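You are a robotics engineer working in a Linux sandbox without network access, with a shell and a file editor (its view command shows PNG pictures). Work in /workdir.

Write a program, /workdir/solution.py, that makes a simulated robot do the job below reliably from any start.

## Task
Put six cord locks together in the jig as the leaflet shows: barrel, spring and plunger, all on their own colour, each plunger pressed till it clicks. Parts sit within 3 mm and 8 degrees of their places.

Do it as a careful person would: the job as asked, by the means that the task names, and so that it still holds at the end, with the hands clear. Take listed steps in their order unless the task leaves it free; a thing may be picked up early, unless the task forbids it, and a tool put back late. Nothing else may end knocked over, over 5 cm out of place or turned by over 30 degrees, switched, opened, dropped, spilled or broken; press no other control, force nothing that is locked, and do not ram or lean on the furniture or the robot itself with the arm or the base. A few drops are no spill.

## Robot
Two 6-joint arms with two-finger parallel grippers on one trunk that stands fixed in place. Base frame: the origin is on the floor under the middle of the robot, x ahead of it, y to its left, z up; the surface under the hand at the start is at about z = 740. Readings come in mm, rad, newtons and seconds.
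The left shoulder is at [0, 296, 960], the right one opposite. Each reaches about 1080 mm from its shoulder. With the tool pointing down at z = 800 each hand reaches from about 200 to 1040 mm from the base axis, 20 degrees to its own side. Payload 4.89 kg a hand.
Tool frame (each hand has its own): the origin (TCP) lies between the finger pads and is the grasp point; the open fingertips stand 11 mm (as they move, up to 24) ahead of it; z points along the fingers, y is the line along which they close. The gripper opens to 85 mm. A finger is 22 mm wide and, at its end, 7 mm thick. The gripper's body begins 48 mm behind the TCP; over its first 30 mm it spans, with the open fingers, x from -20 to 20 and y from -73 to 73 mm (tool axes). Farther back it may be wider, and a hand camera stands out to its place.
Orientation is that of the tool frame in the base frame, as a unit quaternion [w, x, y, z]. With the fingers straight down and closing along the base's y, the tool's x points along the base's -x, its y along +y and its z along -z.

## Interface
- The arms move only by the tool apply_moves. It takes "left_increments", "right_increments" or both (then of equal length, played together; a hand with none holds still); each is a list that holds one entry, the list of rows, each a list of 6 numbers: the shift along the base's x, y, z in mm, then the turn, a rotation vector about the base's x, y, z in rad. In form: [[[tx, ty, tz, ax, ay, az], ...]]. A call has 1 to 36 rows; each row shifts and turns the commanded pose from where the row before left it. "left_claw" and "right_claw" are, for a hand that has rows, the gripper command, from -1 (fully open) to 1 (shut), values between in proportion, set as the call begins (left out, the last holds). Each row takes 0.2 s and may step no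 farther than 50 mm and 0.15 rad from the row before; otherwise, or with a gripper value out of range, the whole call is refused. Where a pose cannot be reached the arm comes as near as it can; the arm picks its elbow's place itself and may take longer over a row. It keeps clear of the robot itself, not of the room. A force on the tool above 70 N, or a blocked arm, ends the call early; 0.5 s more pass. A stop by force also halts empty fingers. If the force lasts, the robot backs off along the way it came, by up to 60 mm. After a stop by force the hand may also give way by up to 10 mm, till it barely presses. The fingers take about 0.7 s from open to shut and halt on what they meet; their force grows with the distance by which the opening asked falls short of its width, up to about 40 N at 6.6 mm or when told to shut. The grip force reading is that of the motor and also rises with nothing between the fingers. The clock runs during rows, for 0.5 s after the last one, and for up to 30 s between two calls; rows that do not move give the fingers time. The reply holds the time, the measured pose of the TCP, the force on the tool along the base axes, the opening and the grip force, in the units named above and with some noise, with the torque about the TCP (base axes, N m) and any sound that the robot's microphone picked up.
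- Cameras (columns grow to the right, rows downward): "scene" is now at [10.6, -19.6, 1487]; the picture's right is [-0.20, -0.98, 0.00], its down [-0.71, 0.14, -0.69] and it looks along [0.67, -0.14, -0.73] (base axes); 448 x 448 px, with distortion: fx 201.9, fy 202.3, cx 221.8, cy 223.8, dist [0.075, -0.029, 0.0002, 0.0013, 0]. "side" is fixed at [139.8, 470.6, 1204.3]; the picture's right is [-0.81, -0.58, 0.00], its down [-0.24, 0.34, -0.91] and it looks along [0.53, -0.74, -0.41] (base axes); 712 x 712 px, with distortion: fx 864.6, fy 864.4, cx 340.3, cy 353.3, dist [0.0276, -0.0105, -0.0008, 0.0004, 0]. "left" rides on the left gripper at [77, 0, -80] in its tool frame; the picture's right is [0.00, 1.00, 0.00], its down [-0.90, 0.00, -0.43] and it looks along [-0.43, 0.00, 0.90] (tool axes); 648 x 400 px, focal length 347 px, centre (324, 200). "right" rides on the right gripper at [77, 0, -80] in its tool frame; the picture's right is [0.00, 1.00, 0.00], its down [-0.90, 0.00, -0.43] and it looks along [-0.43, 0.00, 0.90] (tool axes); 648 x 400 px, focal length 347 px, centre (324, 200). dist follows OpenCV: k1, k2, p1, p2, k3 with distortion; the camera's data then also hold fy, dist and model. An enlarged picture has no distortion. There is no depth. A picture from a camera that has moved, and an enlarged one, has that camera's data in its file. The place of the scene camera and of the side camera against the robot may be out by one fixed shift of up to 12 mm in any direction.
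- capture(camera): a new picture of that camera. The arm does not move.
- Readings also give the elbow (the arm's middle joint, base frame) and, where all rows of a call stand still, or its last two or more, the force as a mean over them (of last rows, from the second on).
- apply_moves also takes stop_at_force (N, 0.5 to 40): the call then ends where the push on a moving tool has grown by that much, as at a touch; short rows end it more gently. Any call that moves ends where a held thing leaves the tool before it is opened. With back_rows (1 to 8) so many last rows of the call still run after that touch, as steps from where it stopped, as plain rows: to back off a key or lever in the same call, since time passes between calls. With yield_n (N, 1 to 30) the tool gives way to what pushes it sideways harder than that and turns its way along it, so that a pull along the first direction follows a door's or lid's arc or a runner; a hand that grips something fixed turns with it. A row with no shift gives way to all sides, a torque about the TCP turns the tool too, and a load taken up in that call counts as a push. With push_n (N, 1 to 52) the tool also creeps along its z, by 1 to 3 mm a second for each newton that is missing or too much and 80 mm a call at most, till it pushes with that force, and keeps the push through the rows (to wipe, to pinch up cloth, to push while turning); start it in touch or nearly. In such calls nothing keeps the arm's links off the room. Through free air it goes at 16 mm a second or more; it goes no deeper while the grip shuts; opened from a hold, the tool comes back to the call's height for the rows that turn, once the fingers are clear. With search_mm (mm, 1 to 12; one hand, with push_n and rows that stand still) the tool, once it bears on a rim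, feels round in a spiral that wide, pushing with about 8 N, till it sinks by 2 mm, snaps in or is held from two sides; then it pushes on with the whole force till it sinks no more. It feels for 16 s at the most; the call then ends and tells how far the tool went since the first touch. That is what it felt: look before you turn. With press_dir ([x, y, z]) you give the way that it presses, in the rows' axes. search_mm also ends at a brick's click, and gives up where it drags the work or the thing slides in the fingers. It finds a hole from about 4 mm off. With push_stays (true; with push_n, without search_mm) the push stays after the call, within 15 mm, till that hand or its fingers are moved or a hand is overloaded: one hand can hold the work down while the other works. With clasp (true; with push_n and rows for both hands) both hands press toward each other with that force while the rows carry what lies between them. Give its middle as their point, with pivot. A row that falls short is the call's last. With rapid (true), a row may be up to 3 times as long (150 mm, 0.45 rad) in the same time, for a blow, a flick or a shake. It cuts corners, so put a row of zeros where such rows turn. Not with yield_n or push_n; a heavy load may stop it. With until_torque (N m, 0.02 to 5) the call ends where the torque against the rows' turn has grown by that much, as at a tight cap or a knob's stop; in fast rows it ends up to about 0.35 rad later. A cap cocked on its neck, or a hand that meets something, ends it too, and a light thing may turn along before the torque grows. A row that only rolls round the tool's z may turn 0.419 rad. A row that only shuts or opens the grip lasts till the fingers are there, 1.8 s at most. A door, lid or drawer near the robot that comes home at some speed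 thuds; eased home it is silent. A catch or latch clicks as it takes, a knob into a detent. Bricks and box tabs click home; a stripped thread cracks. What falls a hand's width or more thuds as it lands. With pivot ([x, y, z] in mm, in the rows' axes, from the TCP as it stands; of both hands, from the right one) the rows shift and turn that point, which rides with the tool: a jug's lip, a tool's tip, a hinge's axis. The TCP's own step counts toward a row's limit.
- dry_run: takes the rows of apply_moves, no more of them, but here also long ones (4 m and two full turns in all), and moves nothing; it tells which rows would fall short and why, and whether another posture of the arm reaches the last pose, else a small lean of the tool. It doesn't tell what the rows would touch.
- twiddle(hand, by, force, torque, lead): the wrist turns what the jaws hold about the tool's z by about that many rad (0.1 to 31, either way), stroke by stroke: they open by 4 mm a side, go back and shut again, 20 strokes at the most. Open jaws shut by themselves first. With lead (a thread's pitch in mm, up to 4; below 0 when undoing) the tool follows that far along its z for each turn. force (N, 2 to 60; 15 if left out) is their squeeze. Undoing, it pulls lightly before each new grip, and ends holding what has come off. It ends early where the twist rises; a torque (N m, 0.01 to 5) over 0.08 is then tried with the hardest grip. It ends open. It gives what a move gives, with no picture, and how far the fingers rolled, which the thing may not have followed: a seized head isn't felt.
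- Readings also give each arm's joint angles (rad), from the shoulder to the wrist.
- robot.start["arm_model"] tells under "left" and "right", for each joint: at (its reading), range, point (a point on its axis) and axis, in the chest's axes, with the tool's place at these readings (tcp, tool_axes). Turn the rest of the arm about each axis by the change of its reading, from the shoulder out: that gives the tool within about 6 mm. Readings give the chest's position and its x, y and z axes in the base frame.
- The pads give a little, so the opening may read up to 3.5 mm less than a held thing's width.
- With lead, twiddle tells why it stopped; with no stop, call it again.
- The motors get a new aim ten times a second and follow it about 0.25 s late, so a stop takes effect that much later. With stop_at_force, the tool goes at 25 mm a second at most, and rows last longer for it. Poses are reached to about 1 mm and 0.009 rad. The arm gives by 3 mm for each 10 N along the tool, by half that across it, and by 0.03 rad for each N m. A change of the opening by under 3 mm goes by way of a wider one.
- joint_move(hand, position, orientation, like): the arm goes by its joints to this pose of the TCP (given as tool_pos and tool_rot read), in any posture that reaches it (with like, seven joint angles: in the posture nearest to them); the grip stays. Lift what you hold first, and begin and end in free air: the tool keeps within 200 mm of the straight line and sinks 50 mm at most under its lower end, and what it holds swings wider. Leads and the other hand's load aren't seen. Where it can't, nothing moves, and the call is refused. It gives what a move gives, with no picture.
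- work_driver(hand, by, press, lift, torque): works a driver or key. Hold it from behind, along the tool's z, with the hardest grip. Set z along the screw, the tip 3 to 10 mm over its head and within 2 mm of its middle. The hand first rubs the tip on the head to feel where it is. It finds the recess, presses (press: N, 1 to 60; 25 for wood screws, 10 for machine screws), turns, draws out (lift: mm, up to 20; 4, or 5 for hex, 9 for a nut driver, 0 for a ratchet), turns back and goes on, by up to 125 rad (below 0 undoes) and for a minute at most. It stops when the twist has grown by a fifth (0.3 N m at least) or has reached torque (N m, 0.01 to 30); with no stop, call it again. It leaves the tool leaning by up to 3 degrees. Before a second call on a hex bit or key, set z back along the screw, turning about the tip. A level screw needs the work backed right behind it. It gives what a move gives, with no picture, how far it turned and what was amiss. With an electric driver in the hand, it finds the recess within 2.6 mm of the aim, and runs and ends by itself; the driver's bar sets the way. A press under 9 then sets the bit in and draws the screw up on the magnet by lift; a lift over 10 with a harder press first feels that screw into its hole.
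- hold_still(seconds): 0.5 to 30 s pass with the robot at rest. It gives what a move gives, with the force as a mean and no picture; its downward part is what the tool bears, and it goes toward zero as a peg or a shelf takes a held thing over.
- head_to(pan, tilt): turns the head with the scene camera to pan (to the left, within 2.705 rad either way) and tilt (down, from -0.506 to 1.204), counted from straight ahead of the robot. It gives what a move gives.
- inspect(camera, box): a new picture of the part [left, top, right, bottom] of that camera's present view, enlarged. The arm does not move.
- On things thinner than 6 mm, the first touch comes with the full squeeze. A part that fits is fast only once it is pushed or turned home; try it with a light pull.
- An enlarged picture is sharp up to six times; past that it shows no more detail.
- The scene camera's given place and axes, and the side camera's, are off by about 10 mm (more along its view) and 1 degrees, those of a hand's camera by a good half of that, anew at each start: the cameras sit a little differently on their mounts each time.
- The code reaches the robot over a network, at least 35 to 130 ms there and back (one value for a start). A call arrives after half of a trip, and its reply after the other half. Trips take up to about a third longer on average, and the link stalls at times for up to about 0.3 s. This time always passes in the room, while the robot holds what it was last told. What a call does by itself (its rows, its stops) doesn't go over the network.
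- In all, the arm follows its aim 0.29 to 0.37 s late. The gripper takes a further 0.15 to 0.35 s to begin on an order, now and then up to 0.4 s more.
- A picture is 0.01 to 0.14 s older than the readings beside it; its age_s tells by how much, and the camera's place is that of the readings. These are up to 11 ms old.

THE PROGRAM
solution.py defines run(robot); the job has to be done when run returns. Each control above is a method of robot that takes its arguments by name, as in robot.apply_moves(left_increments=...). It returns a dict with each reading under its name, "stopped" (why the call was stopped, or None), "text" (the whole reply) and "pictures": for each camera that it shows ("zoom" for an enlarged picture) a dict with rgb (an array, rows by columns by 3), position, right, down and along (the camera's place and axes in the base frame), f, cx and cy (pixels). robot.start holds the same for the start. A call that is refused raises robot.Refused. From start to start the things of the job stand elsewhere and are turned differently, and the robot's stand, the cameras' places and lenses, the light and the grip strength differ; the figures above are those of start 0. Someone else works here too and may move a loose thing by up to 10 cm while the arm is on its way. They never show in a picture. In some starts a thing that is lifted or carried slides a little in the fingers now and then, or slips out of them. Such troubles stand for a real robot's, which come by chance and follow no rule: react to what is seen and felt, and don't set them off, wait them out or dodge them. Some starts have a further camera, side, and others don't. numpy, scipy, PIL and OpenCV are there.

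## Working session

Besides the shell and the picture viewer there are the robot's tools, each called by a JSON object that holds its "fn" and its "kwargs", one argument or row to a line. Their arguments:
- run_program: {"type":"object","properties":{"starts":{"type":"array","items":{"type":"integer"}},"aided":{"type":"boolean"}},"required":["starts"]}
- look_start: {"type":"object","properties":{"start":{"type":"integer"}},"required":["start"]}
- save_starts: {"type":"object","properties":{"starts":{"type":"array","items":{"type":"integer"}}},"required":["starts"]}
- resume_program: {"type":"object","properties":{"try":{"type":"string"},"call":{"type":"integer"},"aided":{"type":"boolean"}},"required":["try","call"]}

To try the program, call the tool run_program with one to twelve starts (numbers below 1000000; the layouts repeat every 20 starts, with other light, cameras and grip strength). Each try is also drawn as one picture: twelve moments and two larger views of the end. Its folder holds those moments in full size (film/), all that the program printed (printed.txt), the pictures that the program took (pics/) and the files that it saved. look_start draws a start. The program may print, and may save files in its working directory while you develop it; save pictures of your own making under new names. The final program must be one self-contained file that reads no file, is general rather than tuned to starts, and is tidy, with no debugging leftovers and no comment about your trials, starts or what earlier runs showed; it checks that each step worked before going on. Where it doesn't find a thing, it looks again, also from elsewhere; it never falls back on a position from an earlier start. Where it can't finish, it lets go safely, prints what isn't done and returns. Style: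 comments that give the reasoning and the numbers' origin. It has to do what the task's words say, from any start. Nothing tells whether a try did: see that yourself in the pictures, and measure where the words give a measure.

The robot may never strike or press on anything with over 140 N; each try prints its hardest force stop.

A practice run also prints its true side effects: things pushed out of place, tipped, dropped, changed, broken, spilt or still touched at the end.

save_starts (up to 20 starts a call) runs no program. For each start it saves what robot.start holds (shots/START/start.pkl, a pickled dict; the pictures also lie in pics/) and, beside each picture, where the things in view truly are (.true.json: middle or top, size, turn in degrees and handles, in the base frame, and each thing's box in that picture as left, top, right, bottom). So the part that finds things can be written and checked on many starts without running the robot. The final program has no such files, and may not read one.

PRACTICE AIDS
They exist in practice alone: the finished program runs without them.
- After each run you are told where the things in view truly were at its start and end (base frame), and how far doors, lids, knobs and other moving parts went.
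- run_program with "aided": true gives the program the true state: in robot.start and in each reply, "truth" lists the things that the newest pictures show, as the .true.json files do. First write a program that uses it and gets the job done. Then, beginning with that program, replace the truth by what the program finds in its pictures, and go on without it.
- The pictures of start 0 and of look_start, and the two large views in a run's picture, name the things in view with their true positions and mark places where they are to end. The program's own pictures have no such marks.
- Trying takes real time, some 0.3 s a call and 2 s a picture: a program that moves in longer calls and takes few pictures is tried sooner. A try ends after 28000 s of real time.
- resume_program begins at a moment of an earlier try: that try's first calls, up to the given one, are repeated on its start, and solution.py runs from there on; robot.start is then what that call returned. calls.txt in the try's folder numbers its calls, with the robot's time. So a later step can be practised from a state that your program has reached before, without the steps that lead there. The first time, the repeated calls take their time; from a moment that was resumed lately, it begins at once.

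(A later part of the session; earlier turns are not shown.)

{"fn": "resume_program", "kwargs": {
  "try": "014_start9",
  "call": 151,
  "aided": true
}}

```text
start 9: the program ran to its end; ended at 491 s after 117 calls; force stops 0; side effects: none; picture: runs/016_start9/film.png
truly, at the start (base frame, mm): lock barrel middle [538.0, -236.0, 758.0], turned 154.0 degrees; barrel spring middle [869.0, -61.0, 750.0], turned 65.0 degrees; lock barrel middle [776.0, -56.0, 758.0], turned 171.0 degrees; barrel spring middle [719.0, -231.0, 751.0], turned 46.0 degrees; lock barrel middle [580.0, 0.0, 758.0], turned -60.0 degrees; barrel spring middle [547.0, -62.0, 750.0], turned -37.0 degrees; lock barrel middle [873.0, -209.0, 758.0], turned 20.0 degrees; barrel spring middle [549.0, 47.0, 750.0], turned -71.0 degrees; lock barrel middle [646.0, -73.0, 758.0], turned -98.0 degrees; barrel spring middle [672.0, -172.0, 745.0], turned 103.0 degrees; lock barrel middle [789.0, 161.0, 758.0], turned 34.0 degrees; barrel spring middle [773.0, -231.0, 751.0], turned 25.0 degrees; oval plunger middle [679.0, -244.0, 754.0], turned 86.0 degrees; oval plunger middle [567.0, -399.0, 754.0], turned -29.0 degrees; oval plunger middle [842.0, -161.0, 754.0], turned 79.0 degrees; oval plunger middle [547.0, -444.0, 754.0], turned -82.0 degrees
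truly, at the end (base frame, mm): lock barrel middle [538.0, -236.0, 758.0], turned 154.0 degrees; barrel spring middle [869.0, -61.0, 750.0], turned 65.0 degrees; lock barrel middle [776.0, -56.0, 758.0], turned 171.0 degrees; barrel spring middle [719.0, -231.0, 751.0], turned -124.0 degrees; lock barrel middle [580.0, 0.0, 758.0], turned -60.0 degrees; barrel spring middle [547.0, -62.0, 750.0], turned -37.0 degrees; lock barrel middle [873.0, -209.0, 758.0], turned 20.0 degrees; barrel spring middle [549.0, 47.0, 750.0], turned -71.0 degrees; lock barrel middle [646.0, -73.0, 758.0], turned -98.0 degrees; barrel spring middle [672.0, -172.0, 745.0], turned 103.0 degrees; lock barrel middle [789.0, 161.0, 758.0], turned 34.0 degrees; barrel spring middle [771.0, -232.0, 754.0], turned -69.0 degrees; oval plunger middle [679.0, -244.0, 754.0], turned 86.0 degrees; oval plunger middle [567.0, -399.0, 754.0], turned -29.0 degrees; oval plunger middle [842.0, -161.0, 754.0], turned 79.0 degrees; oval plunger middle [650.0, -288.0, 754.0], turned -1.0 degrees
8 dive 35 10.30 corner 9.79 9.69 xy [-0.4 -0.4] F [-1.0 0.6 7.2] w 9.60 []
22 dive 45 11.50 corner 9.42 9.00 xy [1.0 1.3] F [0.8 0.3 9.1] w 10.80 []
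30 dive 45 12.50 corner 13.33 10.88 xy [-0.0 0.5] F [1.8 -0.7 5.6] w 11.60 []
39 dive 60 12.50 corner 9.15 9.18 xy [0.7 0.9] F [-0.2 0.5 6.8] w 11.10 []
47 dive 70 14 corner 8.22 8.33 xy [0.4 -0.1] F [0.0 -0.1 8.3] w 14.00 []
58 dive 46 10.30 corner 9.70 9.59 xy [0.3 0.2] F [2.1 -2.4 12.1] w 10.70 [([719.0, -232.0, 751.0], 45.0, 90)]
60  shut 9.34 9.50 [2.2 -3.0 10.6] [([719.0, -231.0, 751.0], 44.0, 90)]
61  up 14.55 0.00 [1.0 -0.7 0.2] [([719.0, -231.0, 751.0], -141.0, 90)]
69 dive 55 10.30 corner 9.56 9.47 xy [0.4 0.3] F [2.1 -0.6 10.6] w 10.00 [([719.0, -232.0, 751.0], 39.0, 90)]
71  shut 9.38 9.00 [2.0 -0.4 11.4] [([719.0, -232.0, 751.0], 44.0, 90)]
72  up 14.68 0.10 [-1.2 -0.3 0.1] [([720.0, -231.0, 751.0], -151.0, 90)]
81 dive 70 13 corner 10.08 9.80 xy [0.4 0.2] F [-2.4 -0.7 8.7] w 13.20 [([718.0, -231.0, 751.0], -148.0, 90)]
83  shut 9.24 9.50 [-0.3 0.5 7.6] [([719.0, -232.0, 751.0], -123.0, 90)]
84  up 14.70 0.10 [0.9 1.2 0.5] [([719.0, -231.0, 751.0], -124.0, 90)]
93 dive 45 10.30 corner 10.38 10.23 xy [-0.5 -0.1] F [2.8 0.7 8.3] w 10.30 [([771.0, -232.0, 751.0], 30.0, 90)]
95  shut 13.81 0.00 [-1.0 0.7 14.8] [([770.0, -233.0, 751.0], 35.0, 90)]
96  up 16.26 0.00 [-0.5 -0.3 -0.4] [([770.0, -233.0, 751.0], 35.0, 90)]
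105 dive 55 10.30 corner 9.74 9.48 xy [0.5 -0.7] F [-1.1 -2.2 8.3] w 10.60 [([771.0, -232.0, 751.0], 39.0, 90)]
107  shut 9.48 9.50 [-1.2 -0.7 8.9] [([771.0, -232.0, 751.0], 44.0, 90)]
108  up 14.57 0.10 [0.2 -0.5 1.2] [([771.0, -231.0, 751.0], 49.0, 90)]
115 dive 70 13 corner 8.38 8.41 xy [-0.1 0.5] F [-0.3 0.1 8.4] w 12.50 [([771.0, -232.0, 751.0], 49.0, 90)]
117  shut 8.02 9.90 [0.3 1.1 6.0] [([771.0, -232.0, 751.0], 59.0, 90)]
118  up 22.84 0.00 [-0.4 0.4 -0.3] [([771.0, -232.0, 754.0], -69.0, 74)]
```

```bash
cd /workdir && ls && wc -l src/*.py && cat tools/build.sh && cat src/10_base.py src/20_hand.py
```

```text
core.py
pics
runs
shots
solution.py
src
start0
tmp
tools
  124 src/10_base.py
  239 src/20_hand.py
  141 src/30_jig.py
  282 src/40_parts.py
  130 src/50_bench.py
  216 src/60_plan.py
  380 src/70_job.py
 1512 total
#!/bin/bash
cd /workdir
python3 - "$@" <<'P'
import sys,glob
parts=[open(f).read().strip('\n') for f in sorted(glob.glob('src/[0-9]*.py'))]
open('core.py','w').write('\n\n\n'.join(parts)+'\n')
parts+=[open(f).read().strip('\n') for f in sys.argv[1:]]
open('solution.py','w').write('\n\n\n'.join(parts)+'\n')
P
python3 -c "import solution"
"""Put six cord locks together in the jig: all barrels, then all springs, then all plungers.

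The right hand does the work and its camera does the looking. Lengths are in mm, angles in rad,
forces in N. A pose is a 4 x 4 matrix in the base frame. Sizes of the jig, the parts and the
gripper come from the robot's description or were measured in rectified close-up pictures.
"""
from collections import Counter
from dataclasses import dataclass
from functools import cache
from itertools import product

import cv2
import numpy as np
from scipy.ndimage import distance_transform_edt, map_coordinates
from scipy.spatial.transform import Rotation

DEG = np.pi / 180
UP = np.array([0.0, 0.0, 1.0])
NOMINAL_TABLE = 740.0  # from the robot's description; the calibration measures the true height

# The jig's own frame lies on the table under its middle: x away from the robot, y along the labels.
JIG_HALF = (52.0, 78.0)
JIG_TOP = 16.0
POCKET_FLOOR = 6.0
POCKET_ROWS = (-26.0, 26.0)
POCKET_COLUMNS = (-52.0, 0.0, 52.0)
LABEL_HALF = (6.25, 21.1)


class Stuck(Exception):
    """The job cannot go on."""


# ---------------------------------------------------------------------------------------- geometry

def unit(vectors):
    return vectors / np.linalg.norm(vectors, axis=-1, keepdims=True)


def pose_of(position=(0, 0, 0), turn=(0, 0, 0)):
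    """The pose at a position, turned by a rotation vector."""
    pose = np.eye(4)
    pose[:3, :3] = Rotation.from_rotvec(turn).as_matrix()
    pose[:3, 3] = position
    return pose


def flat_pose(x, y, z, yaw):
    return pose_of((x, y, z), yaw * UP)


def yaw_of(pose):
    return np.arctan2(pose[1, 0], pose[0, 0])


def to_world(pose, points):
    return np.asarray(points, float) @ pose[:3, :3].T + pose[:3, 3]


def to_local(pose, points):
    return (np.asarray(points, float) - pose[:3, 3]) @ pose[:3, :3]


def shifted(pose, shift):
    return pose_of(shift) @ pose


def step_between(start, end):
    """Shift and rotation vector, in the base's axes, that lead from one pose to the other."""
    turn = Rotation.from_matrix(end[:3, :3] @ start[:3, :3].T).as_rotvec()
    return np.r_[end[:3, 3] - start[:3, 3], turn]


def tool_pose(position, yaw, lean=(0, 0)):
    """Fingers down, the camera on the side opposite to `yaw`, then leant about a level axis."""
    return pose_of(position, (*lean, 0)) @ flat_pose(0, 0, 0, yaw) @ np.diag([-1.0, 1, -1, 1])


def yaw_and_lean(pose):
    """The inverse of tool_pose."""
    axis = np.cross(-UP, pose[:3, 2])
    lean = axis / np.sinc(np.arccos(np.clip(-pose[2, 2], -1, 1)) / np.pi)
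    upright = pose_of(turn=-lean) @ pose
    return np.arctan2(-upright[1, 0], -upright[0, 0]), lean[:2]


def wrapped(angle, period=2 * np.pi):
    return (angle + period / 2) % period - period / 2


def lattice(xs, ys, zs):
    return np.stack(np.meshgrid(xs, ys, zs, indexing="ij"), -1).reshape(-1, 3)


def within(reach, step):
    """Values from -reach to reach."""
    return np.arange(-reach, reach + step / 2, step)


def rectangle_edges(half, spacing, corner):
    """Points along a level rectangle, leaving out its corners, and their outward normals."""
    points, normals = [], []
    for axis, side in product((0, 1), (-1, 1)):
        reach = half[1 - axis] - corner
        for along in np.linspace(-reach, reach, int(2 * reach / spacing) + 2):
            point, normal = np.zeros(3), np.zeros(3)
            point[axis], point[1 - axis], normal[axis] = side * half[axis], along, side
            points.append(point)
            normals.append(normal)
    return np.array(points), np.array(normals)


def robust_fit(misfit, spread, softnesses):
    """The changes, each expected within its `spread`, that bring `misfit(changes)` nearest zero.

    One Gauss-Newton step is made for each softness; errors well above it count as outliers.
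    """
    changes = np.zeros(len(spread))
    for softness in softnesses:
        errors = misfit(changes * spread)
        slopes = np.array([misfit((changes + nudge) * spread) - errors for nudge in np.eye(len(spread)) / 100]) * 100
        weighted = slopes / (softness ** 2 + errors ** 2)
        changes -= np.linalg.solve(weighted @ slopes.T + np.eye(len(spread)), weighted @ errors + changes)
    return changes * spread
# ------------------------------------------------------------------------------ cameras and the arm

# The hand camera's nominal place in the tool frame: (77, 0, -80), pitched 25.5 degrees inward.
CAMERA = pose_of((77, 0, -80), (0, -25.5 * DEG, 0)) @ flat_pose(0, 0, 0, 90 * DEG)
FOCAL, FRAME = 347.1, np.array([648, 400])
OPEN = 85.0


def tip_depth(opening):
    """How far the fingertips stand ahead of the TCP; measured by touching a table with them."""
    return float(np.interp(opening, (0, 20, 30, 43, 61, 85), (24.2, 24.2, 23.6, 22, 18.8, 11)))


def finger_boxes(opening):
    """Pads, the ribs behind them, knuckles and palm as (low corner, high corner) in the tool frame, on the +y side."""
    y, z = opening / 2, tip_depth(opening)
    return [((-11, y, z - 38), (11, y + 7, z)),
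            ((-7, y + 7, z - 38), (7, y + 14, z - 7)),
            ((-14, y, z - 52), (14, y + 22, z - 36)),
            ((-20, 0, -78), (20, 52 + opening / 4, z - 52))]


@cache
def hand_points(opening):
    """Points that fill the gripper and its camera, in the tool frame; closest at the fingertips."""
    boxes = finger_boxes(opening) + [((-55, 0, -125), (100, 25, -78))]
    half = np.vstack([list(product(*(np.linspace(a, b, int((b - a) / spacing) + 2) for a, b in zip(*box))))
                      for box, spacing in zip(boxes, (3.7, 7.5, 12, 16, 26))])
    return np.vstack([half, half * (1, -1, 1)])


class Picture:
    """A picture without distortion and the pose of its camera."""

    def __init__(self, shot):
        self.rgb = shot["rgb"]
        self.focal = shot["f"]
        self.centre = np.array([shot["cx"], shot["cy"]]) - 0.5  # counted from the first pixel's middle
        left, _, right = np.linalg.svd(np.column_stack([shot[k] for k in ("right", "down", "along")]))
        self.nominal = pose_of(shot["position"])
        self.nominal[:3, :3] = left @ right
        self.pose = self.nominal
        self.hidden = np.zeros(self.rgb.shape[:2], bool)
        self.balance = np.ones(3)

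    @property
    def eye(self):
        return self.pose[:3, 3]

    def remount(self, error):
        """Allow for the camera sitting off its nominal place by a shift and a rotation vector."""
        self.pose = self.nominal @ pose_of(error[:3], error[3:])

    def pixels(self, points):
        local = to_local(self.pose, points)
        return local[..., :2] / np.maximum(local[..., 2:], 1) * self.focal + self.centre

    def on_level(self, pixels, z):
        """Where the rays through these pixels meet the level plane at height z."""
        flat = (np.asarray(pixels, float) - self.centre) / self.focal
        rays = flat @ self.pose[:3, :2].T + self.pose[:3, 2]
        return self.eye + rays * (z - self.eye[2]) / rays[..., 2:]

    def scale(self, point):
        """Pixels for each mm at a point."""
        return self.focal / to_local(self.pose, point)[2]

    def sample(self, image, points):
        """An image of this picture's size, read at a 2-D array of points; NaN where it is unseen."""
        where = self.pixels(points).astype(np.float32)
        known = image.astype(np.float32)
        known[self.hidden] = np.nan
        return cv2.remap(known, where, None, cv2.INTER_LINEAR, borderValue=(np.nan,) * 3)

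    def hide(self, points, margin):
        """Mark what a convex body covers, and `margin` mm round it, as unseen."""
        if to_local(self.pose, points)[:, 2].min() > 10:
            outline = cv2.convexHull(self.pixels(points).round().astype(np.int32))
            mask = cv2.fillConvexPoly(np.zeros(self.hidden.shape, np.uint8), outline, 1)
            cv2.polylines(mask, [outline], True, 1, int(2 * margin * self.scale(points.mean(0))) + 3)
            self.hidden |= mask > 0

    def hide_fingers(self, tool, opening):
        for (low, high), side in product(finger_boxes(opening), (-1, 1)):
            self.hide(to_world(tool, np.array(list(product(*zip(low, high)))) * (1, side, 1)), 0.7)

    def channels(self):
        """Red, green and blue, balanced, as shares of the picture's usual brightness."""
        rgb = cv2.GaussianBlur((self.rgb * self.balance).astype(np.float32), (0, 0), 0.7) + 6  # 6: the grain
        return (rgb / np.median(rgb.max(2)[~self.hidden])).transpose(2, 0, 1)


class Linkage:
    """Where the right arm's joints lie for a pose of the tool, in the posture that it starts in."""

    def __init__(self, start):
        model = start["arm_model"]["right"]
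        base, _, _, elbow, wrist, knuckle, flange = np.array(model["point"]) + start["chest position"]
        across, outward, along = model["axis"][1], -np.array(model["axis"][5]), model["tool_axes"][2]
        tcp = np.add(model["tcp"], start["chest position"])
        self.base = base
        self.upper_arm = np.linalg.norm(np.cross(elbow - base, across))
        self.forearm = np.linalg.norm(wrist - elbow)
        self.wrist_offset = np.linalg.norm(knuckle - wrist)
        self.tool_offset = (knuckle - base) @ across
        self.wrist_length = abs((flange - knuckle) @ outward)
        self.tool_length = (tcp - knuckle) @ along
        self.roll_limit = model["range"][6][1] - 0.1

    def solve(self, tool):
        """The last joint's angle and the links as (end, end, radius); None if out of reach."""
        along = tool[:3, 2]
        hub = tool[:3, 3] - self.tool_length * along
        x, y, _ = hub - self.base
        if np.hypot(x, y) < self.tool_offset + 90:
            return None
        pan = np.arctan2(y, x) - np.arcsin(self.tool_offset / np.hypot(x, y))
        across = np.array([-np.sin(pan), np.cos(pan), 0])
        outward = unit(np.cross(along, across))
        knuckle = hub - self.wrist_length * outward
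        wrist = knuckle - self.wrist_offset * across
        shoulder = self.base + ((wrist - self.base) @ across) * across
        span = np.linalg.norm(wrist - shoulder)
        # Nearly stretched or folded, the arm moves badly: keep 12 mm and about 10 degrees away.
        if not 190 < span < self.upper_arm + self.forearm - 12:
            return None
        line = (wrist - shoulder) / span
        reach = (span ** 2 + self.upper_arm ** 2 - self.forearm ** 2) / (2 * span)
        elbow = shoulder + reach * line + np.sqrt(self.upper_arm ** 2 - reach ** 2) * np.cross(line, across)
        roll = np.arctan2(-tool[:3, 0] @ np.cross(outward, along), -tool[:3, 0] @ outward)
        # The housings are those of a UR5e: 40 mm in radius, 55 at the elbow, 20 mm past each joint.
        links = [(elbow + 20 * across, elbow + 140 * across, 58), (elbow, wrist, 42),
                 (wrist - 20 * across, knuckle, 42), (knuckle - 20 * outward, hub, 42),
                 (hub - 20 * along, tool[:3, 3] - 118 * along, 43)]
        return (roll, links) if abs(roll) < self.roll_limit else None

    def path(self, start, end):
        """Poses from start to end, one for each row; the hand never rolls through its end stop."""
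        (yaw0, lean0), (yaw1, lean1) = yaw_and_lean(start), yaw_and_lean(end)
        turn = wrapped(yaw1 - yaw0)
        ends = self.solve(start), self.solve(end)
        if None not in ends:
            roll = ends[1][0] - ends[0][0]
            turn = roll + wrapped(turn - roll)
        shift = end[:3, 3] - start[:3, 3]
        # 35 mm and 0.13 rad for each row keep within the controller's 50 mm and 0.15 rad.
        rows = max(np.linalg.norm(shift) / 35, (abs(turn) + np.linalg.norm(lean1 - lean0)) / 0.13)
        return [tool_pose(start[:3, 3] + t * shift, yaw0 + t * turn, lean0 + t * (lean1 - lean0))
                for t in np.linspace(0, 1, int(rows) + 2)[1:]]


class Hand:
    """The right hand. Each move starts from the measured pose, which takes out the joints' play."""

    def __init__(self, robot):
        self.robot = robot
        self.reply = robot.start
        self.linkage = Linkage(robot.start)
        self.mount_error = np.zeros(6)
        self.balance = np.ones(3)
        self.heard = ""

    @property
    def pose(self):
        w, x, y, z = self.reply["right_tool_rot"]
        return pose_of(self.reply["right_tool_pos"], Rotation.from_quat([x, y, z, w]).as_rotvec())

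    @property
    def opening(self):
        return self.reply["right_width"]

    @property
    def force(self):
        return np.array(self.reply["right_force"])

    def send(self, rows, **options):
        """Play rows, 36 to a call. Tells whether they all ran without a stop."""
        rows = np.array(rows, float).tolist()
        for first in range(0, len(rows), 36):
            self.reply = self.robot.apply_moves(right_increments=[rows[first:first + 36]], **options)
            self.heard += str(self.reply.get("heard", ""))
            if self.reply["stopped"]:
                return False
        return True

    def follow(self, *legs, rest=0, **options):
        """Go along paths, with a still row between them so that no corner is cut."""
        rows, last = [], self.pose
        for leg in legs:
            rows += [step_between(a, b) for a, b in zip([last] + leg, leg)] + [np.zeros(6)]
            last = leg[-1]
        return self.send(rows[:-1] + [np.zeros(6)] * rest, **options)

    def move(self, goal, **options):
        return self.follow(self.linkage.path(self.pose, goal), **options)

    def settle(self, position, tolerance):
        """Trim the position. The arm moves in steps of 1 mm, so a close fit takes several tries."""
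        for _ in range(12):
            error = position - self.pose[:3, 3]
            if np.all(abs(error) < (tolerance, tolerance, tolerance + 0.4)):
                break
            self.send([np.r_[np.clip(0.7 * error, -20, 20), 0, 0, 0]])

    def feel(self, shift, force, step):
        """Creep by a shift, `step` mm to a row. Tells whether a push of `force` stopped it."""
        count = int(np.linalg.norm(shift) / step) + 1
        return not self.send([np.r_[shift, 0, 0, 0] / count] * count, stop_at_force=force)

    def set_opening(self, width):
        """The command is linear in the opening: 1 is shut, 0 is 42 mm, -1 is fully open."""
        self.send([np.zeros(6)], right_claw=float(np.clip(1 - width / 41.8, -1, 1)))

    def picture(self, point=None, span=None):
        """A picture from the hand at rest; with a point, enlarged to `span` mm high round it."""
        if point is None:
            shot = self.robot.capture(camera="right")["pictures"]["right"]
        else:
            local = to_local(self.pose @ CAMERA @ pose_of(*np.split(self.mount_error, 2)), point)
            half = FRAME / 2 * np.clip(span * FOCAL / local[2] / FRAME[1], 1 / 6, 1)
            middle = np.clip(FRAME / 2 + FOCAL * local[:2] / local[2], half, FRAME - half)
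            box = np.r_[middle - half, middle + half].round().astype(int).tolist()
            shot = self.robot.inspect(camera="right", box=box)["pictures"]["zoom"]
        picture = Picture(shot)
        # The picture's axes are finer than the tool's quaternion, but its position strays by about
        # 1 mm from the tool's readings, by which the hand is steered; so that is taken from them.
        tool = picture.nominal @ np.linalg.inv(CAMERA)
        tool[:3, 3] = self.pose[:3, 3]
        picture.nominal = tool @ CAMERA
        picture.balance = self.balance
        picture.remount(self.mount_error)
        picture.hide_fingers(tool, self.opening)
        return picture


def viewing_pose(turned, point, distance, across=0):
    """The tool, turned as given, placed to show a point clear of the fingers, `across` pixels aside."""
    seen = to_world(turned @ CAMERA, distance * unit(np.array([across, -50, FOCAL])))
    return shifted(turned, point - seen)
```

```bash
cd /workdir && cat src/30_jig.py src/40_parts.py
```

```text
# ------------------------------------------------------------------- the jig and the camera's mount

def level_grid(frame, x_range, y_range, z, cell):
    """Base-frame points of a level grid in a frame; the rows run along its x."""
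    x, y = np.meshgrid(np.arange(*x_range, cell), np.arange(*y_range, cell), indexing="ij")
    return to_world(frame, np.stack([x, y, np.full_like(x, z)], -1))


def match_pattern(sample, pattern, frame, reach, yaws, cell):
    """Slide and turn a level pattern near a frame. Gives the best correlation and its pose.

    `sample(points)` tells what is seen at points, `pattern(x, y)` what is expected within 100 mm
    of the pattern's middle. Both give NaN where they have nothing to say.
    """
    span = (-reach - 100, reach + 100 + cell / 2)
    seen = sample(level_grid(frame, span, span, 0, cell))
    known = np.isfinite(seen).astype(np.float32)
    seen = np.nan_to_num(seen)
    near = level_grid(np.eye(4), (-100, 100 + cell / 2), (-100, 100 + cell / 2), 0, cell)
    best = (0.0, frame)
    for yaw in yaws:
        expected = pattern(*to_local(flat_pose(0, 0, 0, yaw), near)[..., :2].transpose(2, 0, 1))
        used = np.isfinite(expected).astype(np.float32)
        expected = np.nan_to_num(expected).astype(np.float32)
        n, a, b, aa, bb, ab = (cv2.matchTemplate(u, v, cv2.TM_CCORR).astype(float) for u, v in (
            (known, used), (seen, used), (known, expected),
            (seen ** 2, used), (known, expected ** 2), (seen, expected)))
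        spread = np.sqrt(np.maximum((n * aa - a * a) * (n * bb - b * b), 0)) + 1e-3 * n * n + 1
        score = np.where(n > 0.6 * used.sum(), (n * ab - a * b) / spread * np.sqrt(abs(n) / used.sum()), 0)
        row, column = np.unravel_index(score.argmax(), score.shape)
        if score[row, column] > best[0]:
            best = (score[row, column], frame @ flat_pose(row * cell - reach, column * cell - reach, 0, yaw))
    return best


def jig_pattern(x, y):
    """The jig's top in the darkest colour channel: a pale plate, dark pockets and labels, wood."""
    column = y - 52 * np.clip(np.round(y / 52), -1, 1)
    pocket = np.hypot(abs(x) - POCKET_ROWS[1], np.maximum(abs(column) - 4, 0)) < 11
    sticker = (abs(x) < LABEL_HALF[0]) & (abs(column) < LABEL_HALF[1])
    plate = (abs(x) < JIG_HALF[0]) & (abs(y) < JIG_HALF[1])
    around = (abs(x) < JIG_HALF[0] + 14) & (abs(y) < JIG_HALF[1] + 6)
    return np.where(around, plate & ~pocket & ~sticker, np.nan)


def match_jig(picture, jig, reach, yaws, cell):
    """Look for the jig near a guess of its pose. Gives (correlation, pose)."""
    score, top = match_pattern(lambda points: picture.sample(picture.rgb.min(2), points), jig_pattern,
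                               shifted(jig, JIG_TOP * UP), reach, yaws, cell)
    return score, shifted(top, -JIG_TOP * UP)


def find_edges(picture, image, pixels, normals, reach):
    """Where an image falls most steeply along each normal, within `reach` pixels, and by how much."""
    steps = np.arange(-np.ceil(reach) - 2, np.ceil(reach) + 2.1, 0.5)
    line = (pixels[:, None] + steps[:, None] * normals[:, None])[..., ::-1].transpose(2, 0, 1)
    known = np.where(picture.hidden, np.nan, image.astype(np.float32))
    profile = map_coordinates(known, line, order=1, cval=np.nan)
    fall = profile[:, :-6] - profile[:, 6:]  # over 3 pixels, the width of a blurred edge
    peak = np.nan_to_num(fall, nan=-np.inf).argmax(1).clip(2, fall.shape[1] - 3)
    before, at, after = (fall[np.arange(len(fall)), peak + k] for k in (-2, 0, 2))
    offset = steps[peak + 3] + np.clip((after - before) / (2 * np.maximum(2 * at - before - after, 1e-6)), -1, 1)
    found = np.isfinite(offset) & (at >= np.maximum(before, after))
    return pixels + np.nan_to_num(offset)[:, None] * normals, np.where(found, at, 0)


def jig_edges(picture, jig, reach):
    """The labels' edges and the plate's skyline in a picture: (jig points, pixels, normals)."""
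    rim, outward = rectangle_edges(JIG_HALF, 5, 3)
    skyline = np.sum((to_local(jig, picture.eye) - rim) * outward, 1) < -15  # no side face shows there
    sticker, normals = rectangle_edges(LABEL_HALF, 2, 3)
    points = np.vstack([rim[skyline]] + [sticker + (0, y, 0) for y in POCKET_COLUMNS]) + JIG_TOP * UP
    darker = np.vstack([outward[skyline]] + [-normals] * 3)
    pixels = picture.pixels(to_world(jig, points))
    tangent = picture.pixels(to_world(jig, points + np.cross(UP, darker))) - pixels
    normals = unit(tangent[:, ::-1] * (1, -1))
    normals *= np.sign(np.sum(normals * (picture.pixels(to_world(jig, points + darker)) - pixels), 1))[:, None]
    found, fall = find_edges(picture, picture.rgb.min(2), pixels, normals, reach * picture.scale(jig[:3, 3]))
    clear = fall > 0.4 * np.percentile(fall, 80)
    return points[clear], found[clear], normals[clear]


def solve_mount(pictures, jig):
    """The camera's mount error and the jig's pose from several views. Also the misfit, in pixels.

    A mount error turns with the hand while the jig stays, so views at several yaws and tilts
    tell the two apart.
    """
    matches = [(picture, *match_jig(picture, jig, 20, np.arange(-4, 4.1) * DEG, 1.0)) for picture in pictures]
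    sightings = [(picture, jig_edges(picture, seen, 2.0)) for picture, score, seen in matches if score > 0.5]
    if len(sightings) < len(pictures):
        return np.zeros(6), jig, np.inf

    def misfit(changes):
        errors = []
        for view, (points, found, normals) in sightings:
            view.remount(changes[:6])
            errors.append(np.sum((view.pixels(to_world(jig @ flat_pose(*changes[6:]), points)) - found) * normals, 1))
        return np.concatenate(errors)

    spread = np.array([6, 6, 6, DEG, DEG, DEG, 20, 20, 10, 4 * DEG])  # the mount is off by 6 mm, 1 degree
    for _ in range(2):
        changes = robust_fit(misfit, spread, np.geomspace(8, 0.4, 12))
        typical = np.median(abs(misfit(changes)))
        sightings = [(view, jig_edges(view, jig @ flat_pose(*changes[6:]), 1.0)) for view, _ in sightings]
    return changes[:6], jig @ flat_pose(*changes[6:]), typical


def spot_jig(robot):
    """The jig's pose to within 40 mm, from the head camera; the head turns until it shows."""
    ahead = flat_pose(600, -100, NOMINAL_TABLE, 0)
    for pan in (None, -0.4, 0.0, 0.4):
        if pan is not None:
            robot.head_to(pan=pan, tilt=0.9)
        shot = robot.inspect(camera="scene", box=[74, 74, 374, 374])["pictures"]["zoom"]
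        score, jig = match_jig(Picture(shot), ahead, 400, np.arange(-30, 31, 5) * DEG, 4.0)
        if score > 0.55:
            return jig
    raise Stuck("the jig is nowhere in view")


def calibrate(hand, jig):
    """Measure the hand camera's mount and colour cast on the jig. Gives its pose and a picture."""
    for distance in (210, 240, 190):
        hand.move(viewing_pose(tool_pose((0, 0, 0), 0), jig[:3, 3], distance + 100), rest=2)
        _, jig = match_jig(hand.picture(), jig, 80, np.arange(-8, 8.1, 2) * DEG, 2.0)
        middle, pictures = to_world(jig, JIG_TOP * UP), []
        for yaw, tilt, across in ((-90, 15, 0), (-90, -15, 0), (90, -15, 0), (90, 15, 0),
                                  (0, -15, 0), (0, 10, 150), (0, 10, -150), (0, 15, 0)):
            turned = flat_pose(0, 0, 0, yaw * DEG) @ tool_pose((0, 0, 0), 0, (0, tilt * DEG))
            hand.move(viewing_pose(turned, middle, distance, across), rest=2)
            pictures.append(hand.picture(middle, 170))
        mount_error, measured, misfit = solve_mount(pictures, jig)
        if misfit < 0.6:
            picture = pictures[-1]
            bare = to_world(measured, list(product((-45, -11, 11, 45), (-72, -26, 26, 72), [JIG_TOP])))
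            plate = np.nanmedian(picture.sample(picture.rgb, bare[None])[0], 0)
            hand.mount_error, hand.balance = mount_error, plate.mean() / plate
            picture.balance = hand.balance
            return measured, picture
    raise Stuck("the jig could not be measured")
# ------------------------------------------------------------------------- the parts and their poses

def oval(length, width, z):
    """Points round a level oval with flat sides; it is a circle if length and width are equal."""
    angles = (np.arange(32) + 0.5) * np.pi / 16
    x = np.cos(angles) * width / 2 + np.sign(np.cos(angles)) * (length - width) / 2
    return np.c_[x, np.sin(angles) * width / 2, np.full(32, z)]


class Shape:
    """Oval slabs (length, width, bottom, top, chamfer) about a part's middle; z is up in the lock."""

    def __init__(self, name, *slabs, grip, seated):
        self.name, self.slabs = name, slabs
        self.grip = grip  # how far down the fingertips best reach
        self.seated = seated  # the height of its middle over the table when it is in its place
        self.length, self.width, _, self.top, _ = slabs[-1]
        self.hulls = [np.vstack([oval(length - 2 * inset, width - 2 * inset, z) for inset, z in (
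            (chamfer, bottom), (0, bottom + chamfer), (0, top - chamfer), (chamfer, top))])
            for length, width, bottom, top, chamfer in slabs]
        self.points = np.vstack(self.hulls)


BARREL = Shape("barrel", (28, 20, -18, 18, 1.0), grip=15, seated=24)
SPRING = Shape("spring", (9.4, 9.4, -10, 10, 0.3), grip=8, seated=18)
PLUNGER = Shape("plunger", (21, 13, -14, 8, 1.0), (25, 17, 6, 14, 1.0), grip=9, seated=43)
STEPS = (BARREL, SPRING, PLUNGER)
RIM = BARREL.seated + BARREL.top
COLOURS = ("red", "blue", "black")

# The middle of the spring's wire: a right-handed helix of seven turns, the outer two closed.
COIL = np.array([(4.25 * np.cos(2 * np.pi * turn), 4.25 * np.sin(2 * np.pi * turn),
                  np.interp(turn, (-3.5, -2.5, 2.5, 3.5), (-9.55, -8.85, 8.85, 9.55))) for turn in within(3.5, 1 / 24)])


@dataclass(eq=False)
class Part:
    shape: Shape
    colour: str
    pose: np.ndarray
    parked: bool = False  # whether the hand has stood it on a free place

    def __str__(self):
        return f"{self.colour} {self.shape.name}"

    @property
    def middle(self):
        return self.pose[:3, 3]

    @property
    def foot(self):
        return to_world(self.pose, self.shape.points)[:, 2].min()

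    @property
    def tilt(self):
        return np.arccos(np.clip(self.pose[2, 2], -1, 1))

    def at(self, pose):
        return Part(self.shape, self.colour, pose)

    def distance(self, points):
        """How far points lie outside the part."""
        x, y, z = np.moveaxis(to_local(self.pose, points), -1, 0)
        return np.min([slab_distance(np.hypot(np.maximum(abs(x) - (length - width) / 2, 0), y) - width / 2,
                                     np.maximum(z - top, bottom - z))
                       for length, width, bottom, top, _ in self.shape.slabs], 0)

    def gap(self, other):
        """About how far apart two parts are; below zero where they overlap."""
        return min(a.distance(np.vstack([b.middle, to_world(b.pose, b.shape.points)])).min()
                   for a, b in ((self, other), (other, self)))

    def outline(self, picture):
        """Points of the part, in its own frame, that form its outline; the outline's normals."""
        seen = [picture.pixels(to_world(self.pose, hull)).astype(np.float32) for hull in self.shape.hulls]
        corners = [cv2.convexHull(pixels, returnPoints=False)[:, 0] for pixels in seen]
        polygons = [pixels[order] for pixels, order in zip(seen, corners)]
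        points, normals = [], []
        for hull, order, polygon in zip(self.shape.hulls, corners, polygons):
            sides = np.roll(polygon, -1, 0) - polygon
            run = np.r_[0, np.cumsum(np.linalg.norm(sides, axis=1))]
            for place in np.interp(np.linspace(0, run[-1], 72, endpoint=False), run, np.arange(len(run))):
                k, t = int(place), place % 1
                pixel = (polygon[k] + t * sides[k]).tolist()
                if all(other is polygon or cv2.pointPolygonTest(other, pixel, False) < 0 for other in polygons):
                    points.append((1 - t) * hull[order[k]] + t * hull[order[(k + 1) % len(order)]])
                    normals.append(sides[k, ::-1] * (1, -1))
        return np.array(points), unit(np.array(normals))


def slab_distance(beside, above):
    """The distance to a prism, from the distances beyond its side and beyond its end."""
    return np.hypot(np.maximum(beside, 0), np.maximum(above, 0)) + np.minimum(np.maximum(beside, above), 0)


def disc(diameter):
    return cv2.getStructuringElement(cv2.MORPH_ELLIPSE, (2 * int(diameter / 2) + 1,) * 2)


def wires(picture, scale):
    """From 0 to 1, how much each pixel lies on a line as thin as a spring's wire, bluish or dark."""
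    red, _, blue = picture.channels()
    thin = disc(max(1.8 * scale, 5))
    lines = np.maximum(cv2.morphologyEx(blue, cv2.MORPH_TOPHAT, thin), cv2.morphologyEx(red, cv2.MORPH_BLACKHAT, thin))
    return np.minimum(lines / 0.2, 1)


def likeness(picture, colour, scale):
    """From 0 to 1, how much each pixel looks like a part of this colour, at `scale` pixels a mm.

    Each ramp runs from the most that wood, trays and shadows show to the least that a part shows.
    """
    red, green, blue = channels = picture.channels()
    if colour == "red":
        return np.interp(np.log(red / green), (0.4, 0.8), (0, 1))
    if colour == "blue":
        return np.interp(np.log(blue / red), (0.1, 0.5), (0, 1))
    if colour == "black":  # dark and, unlike a shadow on wood, without a hue
        return np.interp(0.7 * np.log(channels.min(0)) - 1.7 * np.log(channels.max(0)), (-0.3, 1.0), (0, 1))
    # Closing fills a spring's coil, 8 mm wide inside; opening then removes single lines such as edges.
    lines = np.interp(wires(picture, scale), (0.3, 1), (0, 255)).astype(np.uint8)
    return cv2.morphologyEx(cv2.morphologyEx(lines, cv2.MORPH_CLOSE, disc(8.5 * scale)), cv2.MORPH_OPEN, disc(5 * scale)) / 255


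def attitude(yaw, tilt):
    return flat_pose(0, 0, 0, yaw * DEG) @ pose_of(turn=(tilt * DEG, 0, 0))


def match_coil(pictures, middle, attitudes, shifts, rolls=16):
    """Try a spring in several attitudes at several shifts. Gives the best correlation and its pose."""
    def sharpened(image, scale):
        image = image.astype(np.float32)
        return cv2.GaussianBlur(image, (0, 0), 0.25 * scale) - cv2.GaussianBlur(image, (0, 0), 1.2 * scale)

    views = []
    for picture in pictures:
        scale = picture.scale(middle)
        steps = (picture.pixels(middle + shifts) - picture.pixels(middle)).round().astype(int)
        views.append((picture, scale, sharpened(wires(picture, scale), scale) * ~picture.hidden,
                      steps.min(0), steps - steps.min(0), np.ptp(steps, axis=0)))
    best = (0.0, shifted(attitudes[0], middle))
    for turned, roll in product(attitudes, np.arange(rolls) * 2 * np.pi / rolls):
        score = 0
        for picture, scale, image, first, steps, span in views:
            line = picture.pixels(middle + to_world(turned @ flat_pose(0, 0, 0, roll), COIL))
            corner, size = np.floor(line.min(0) - 2 * scale), (np.ptp(line, axis=0) + 4 * scale).astype(int)
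            drawn = cv2.polylines(np.zeros(size[::-1], np.uint8), [((line - corner) * 16).astype(np.int32)],
                                  False, 255, max(int(0.8 * scale), 1), cv2.LINE_AA, 4)
            window = cv2.warpAffine(image, np.c_[np.eye(2), -corner - first], (size + span).tolist())
            score += cv2.matchTemplate(window, sharpened(drawn, scale), cv2.TM_CCORR_NORMED)[steps[:, 1], steps[:, 0]]
        if score.max() / len(views) > best[0]:
            best = (score.max() / len(views), shifted(turned, middle + shifts[score.argmax()]))
    return best


def fit_outline(part, views, spread, reaches, axes=None):
    """Move a part till its outline lies on the edges in some (picture, likeness) views.

    `spread` is how far it may be off along and about some axes (its own, if none are given), and
    `reaches` how far to look for the edges in each round. Gives the share of the unhidden outline
    that then lies on an edge, and the part's pose.
    """
    def moved(changes):
        shift, turn = changes.reshape(2, 3) @ (part.pose if axes is None else axes)[:3, :3].T
        return pose_of(part.middle + shift, turn) @ shifted(part.pose, -part.middle)

    def misfit(changes):
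        pose = moved(changes)
        return np.concatenate([np.sum((picture.pixels(to_world(pose, points)) - found) * normals, 1) / scale
                               for picture, scale, points, found, normals in sightings])

    for reach in reaches:
        sightings, visible = [], 0
        for picture, image in views:
            points, normals = part.outline(picture)
            scale = picture.scale(part.middle)
            found, fall = find_edges(picture, image, picture.pixels(to_world(part.pose, points)),
                                     normals, reach * scale)
            visible += np.isfinite(picture.sample(image, to_world(part.pose, points)[None])).sum()
            sightings.append((picture, scale, points[fall > 0.15], found[fall > 0.15], normals[fall > 0.15]))
        changes = robust_fit(misfit, np.array(spread), [reach / 2, reach / 4])
        agreeing = np.sum(abs(misfit(changes)) < 0.6)
        part = part.at(moved(changes))
    return agreeing / max(visible, 30), part.pose


def opening_shows(barrel, pictures):
    """How well the bore and the cord's holes, 11 mm from the open end, show where they should."""
    marks = [((0, 0, 18), (12.3, 0, 18), (0, 0, 1))] + [((0, y, 7), (0, y, -7), (0, y / 10, 0)) for y in (-10, 10)]
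    total = 0.0
    for picture, (hole, solid, normal) in product(pictures, marks):
        if unit(to_local(barrel.pose, picture.eye) - hole) @ normal > 0.3:
            patch = np.array(list(product((-1, 0, 1), repeat=3))) * (1 - np.abs(normal))
            spots = to_world(barrel.pose, [hole + 2.5 * patch, solid + 0.5 * patch])
            inside, beside = np.log(picture.sample(picture.rgb.max(2), spots) + 6)
            total += np.nan_to_num(np.mean(abs(inside - np.median(beside))) - 0.15)
    return total


def recognise_spring(pictures, spot):
    """The spring near a spot, standing or lying; None if there is none."""
    attitudes = [np.eye(4)] + [attitude(yaw, 90) for yaw in range(0, 180, 15)]
    _, pose = match_coil(pictures, spot, attitudes, lattice(within(7, 0.5), within(7, 0.5), np.arange(-9, 16, 0.7)), 8)
    # Lying, one end may be propped up on a rim.
    attitudes = [np.eye(4)] if pose[2, 2] > 0.5 else [
        attitude(yaw_of(pose) / DEG + yaw, tilt) for yaw, tilt in product(within(7.5, 2.5), (90, 75, 105))]
    score, pose = match_coil(pictures, pose[:3, 3], attitudes, lattice(*[within(1.2, 0.2)] * 3))
    return Part(SPRING, "steel", pose) if score > 0.37 else None  # a spring gives about 0.5, print or a screw 0.3


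def recognise_plastic(pictures, colour, spot):
    """The barrel or plunger of a colour near a spot, in any position; None if there is none."""
    views = [(picture, likeness(picture, colour, picture.scale(spot))) for picture in pictures]
    # Begin at the point that lies deepest in the coloured blobs of all views.
    offsets = lattice(within(16, 1), within(16, 1), np.arange(-12, 29))
    depth = np.exp(-np.sum((offsets / 40) ** 2, 1))
    for picture, image in views:
        smooth = cv2.GaussianBlur(image, (0, 0), 8 * picture.scale(spot))
        depth *= np.nan_to_num(picture.sample(smooth, (spot + offsets).reshape(33, -1, 3)).ravel())
    fits = []
    for shape, tilt in ((BARREL, 0), (BARREL, 90), (PLUNGER, 0), (PLUNGER, 90), (PLUNGER, 180)):
        # Standing, a part can only be turned; lying, one end may be propped up as well.
        spread = (5, 5, 5, *np.array((10, 25, 2) if tilt == 90 else (0.1, 0.1, 25)) * DEG)
        for yaw in range(0, 360 if (shape, tilt) == (PLUNGER, 90) else 180, 45):
            guess = Part(shape, colour, shifted(attitude(yaw, tilt), spot + offsets[depth.argmax()]))
            fits.append((*fit_outline(guess, views, spread, (6, 4, 3, 1.5, 1.2)), shape))
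    share, pose, shape = max(fits, key=lambda fit: fit[0])
    ends = [Part(shape, colour, pose @ attitude(0, flip)) for flip in ((0, 180) if shape is BARREL else (0,))]
    return max(ends, key=lambda part: opening_shows(part, pictures)) if share > 0.5 else None  # other things reach 0.4


def confirm(part, picture, tolerance):
    """A part, shifted level to fit a new picture; None unless it shows within `tolerance` mm."""
    if part.shape is SPRING:
        score, pose = match_coil([picture], part.middle, [shifted(part.pose, -part.middle)],
                                 lattice(within(4, 0.1), within(4, 0.1), 0))
    else:
        view = picture, likeness(picture, part.colour, picture.scale(part.middle))
        score, pose = fit_outline(part, [view], (2, 2, 0.01, 1e-4, 1e-4, 1e-4), (3, 1.5, 1.2), np.eye(4))
    shows = score > (0.3 if part.shape is SPRING else 0.45)
    return part.at(pose) if shows and np.linalg.norm(pose[:3, 3] - part.middle) < tolerance else None


def look_into(barrel, picture):
    """What a barrel holds, seen from above: "nothing", a "spring" in its well, or "something" else."""
    channels = picture.channels()
    bore = to_world(barrel.pose, lattice(within(7, 0.4), within(4.8, 0.4), BARREL.top))[None]
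    rim = to_world(barrel.pose, oval(25, 17, BARREL.top))[None]
    # An open bore is at most half as bright as the rim; steel in it is paler than any of the plastics.
    if np.median(picture.sample(channels.max(0), bore)) > 0.75 * np.median(picture.sample(channels.max(0), rim)):
        return "something"
    if np.ptp(np.percentile(picture.sample(channels.min(0), bore), (50, 95))) < 0.28:
        return "nothing"
    score, _ = match_coil([picture], barrel.middle + (SPRING.seated - BARREL.seated) * UP, [np.eye(4)],
                          lattice(within(1.2, 0.1), within(1.2, 0.1), 0))
    return "spring" if score > 0.48 else "something"  # a spring gives 0.6, the well's edge alone 0.35


def slide(held, before, after):
    """How far a part, given in the tool's frame, has slid between two pictures from the hand.

    The directions of edges are compared, as they stay when the light or the background changes.
    """
    def edges(picture, shifts):
        tool = picture.nominal @ np.linalg.inv(CAMERA)
        scale = picture.scale(to_world(tool, held.middle))
        image = cv2.GaussianBlur(np.log(picture.rgb.astype(np.float32) + 12), (0, 0), 0.12 * scale)
        slope = (np.gradient(image, axis=0) + 1j * np.gradient(image, axis=1)) * scale
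        doubled = np.sum(slope ** 2, 2) / (np.sum(abs(slope) ** 2, 2) + 0.16)  # 0.16 damps the grain
        image = np.dstack([doubled.real, doubled.imag])
        seen = picture.sample(image - cv2.GaussianBlur(image, (0, 0), scale), to_world(tool, face + shifts[:, None]))
        return unit(np.nan_to_num(seen).reshape(len(shifts), -1) + 1e-9)

    shape = held.shape
    if shape is SPRING:
        face = held.middle + lattice(0, within(3.5, 0.5), within(12, 0.3))
    else:
        face = held.middle + lattice(within(15, 0.3), within(12, 0.6), -shape.top)
        face = face[held.distance(face) < 0.8]
    shifts = lattice(within(6, 0.25), 0, within(6, 0.5))
    match = edges(after, shifts) @ edges(before, np.zeros((1, 3)))[0]
    return np.linalg.norm(shifts[match.argmax()]) if match.max() > 0.25 else np.inf
```

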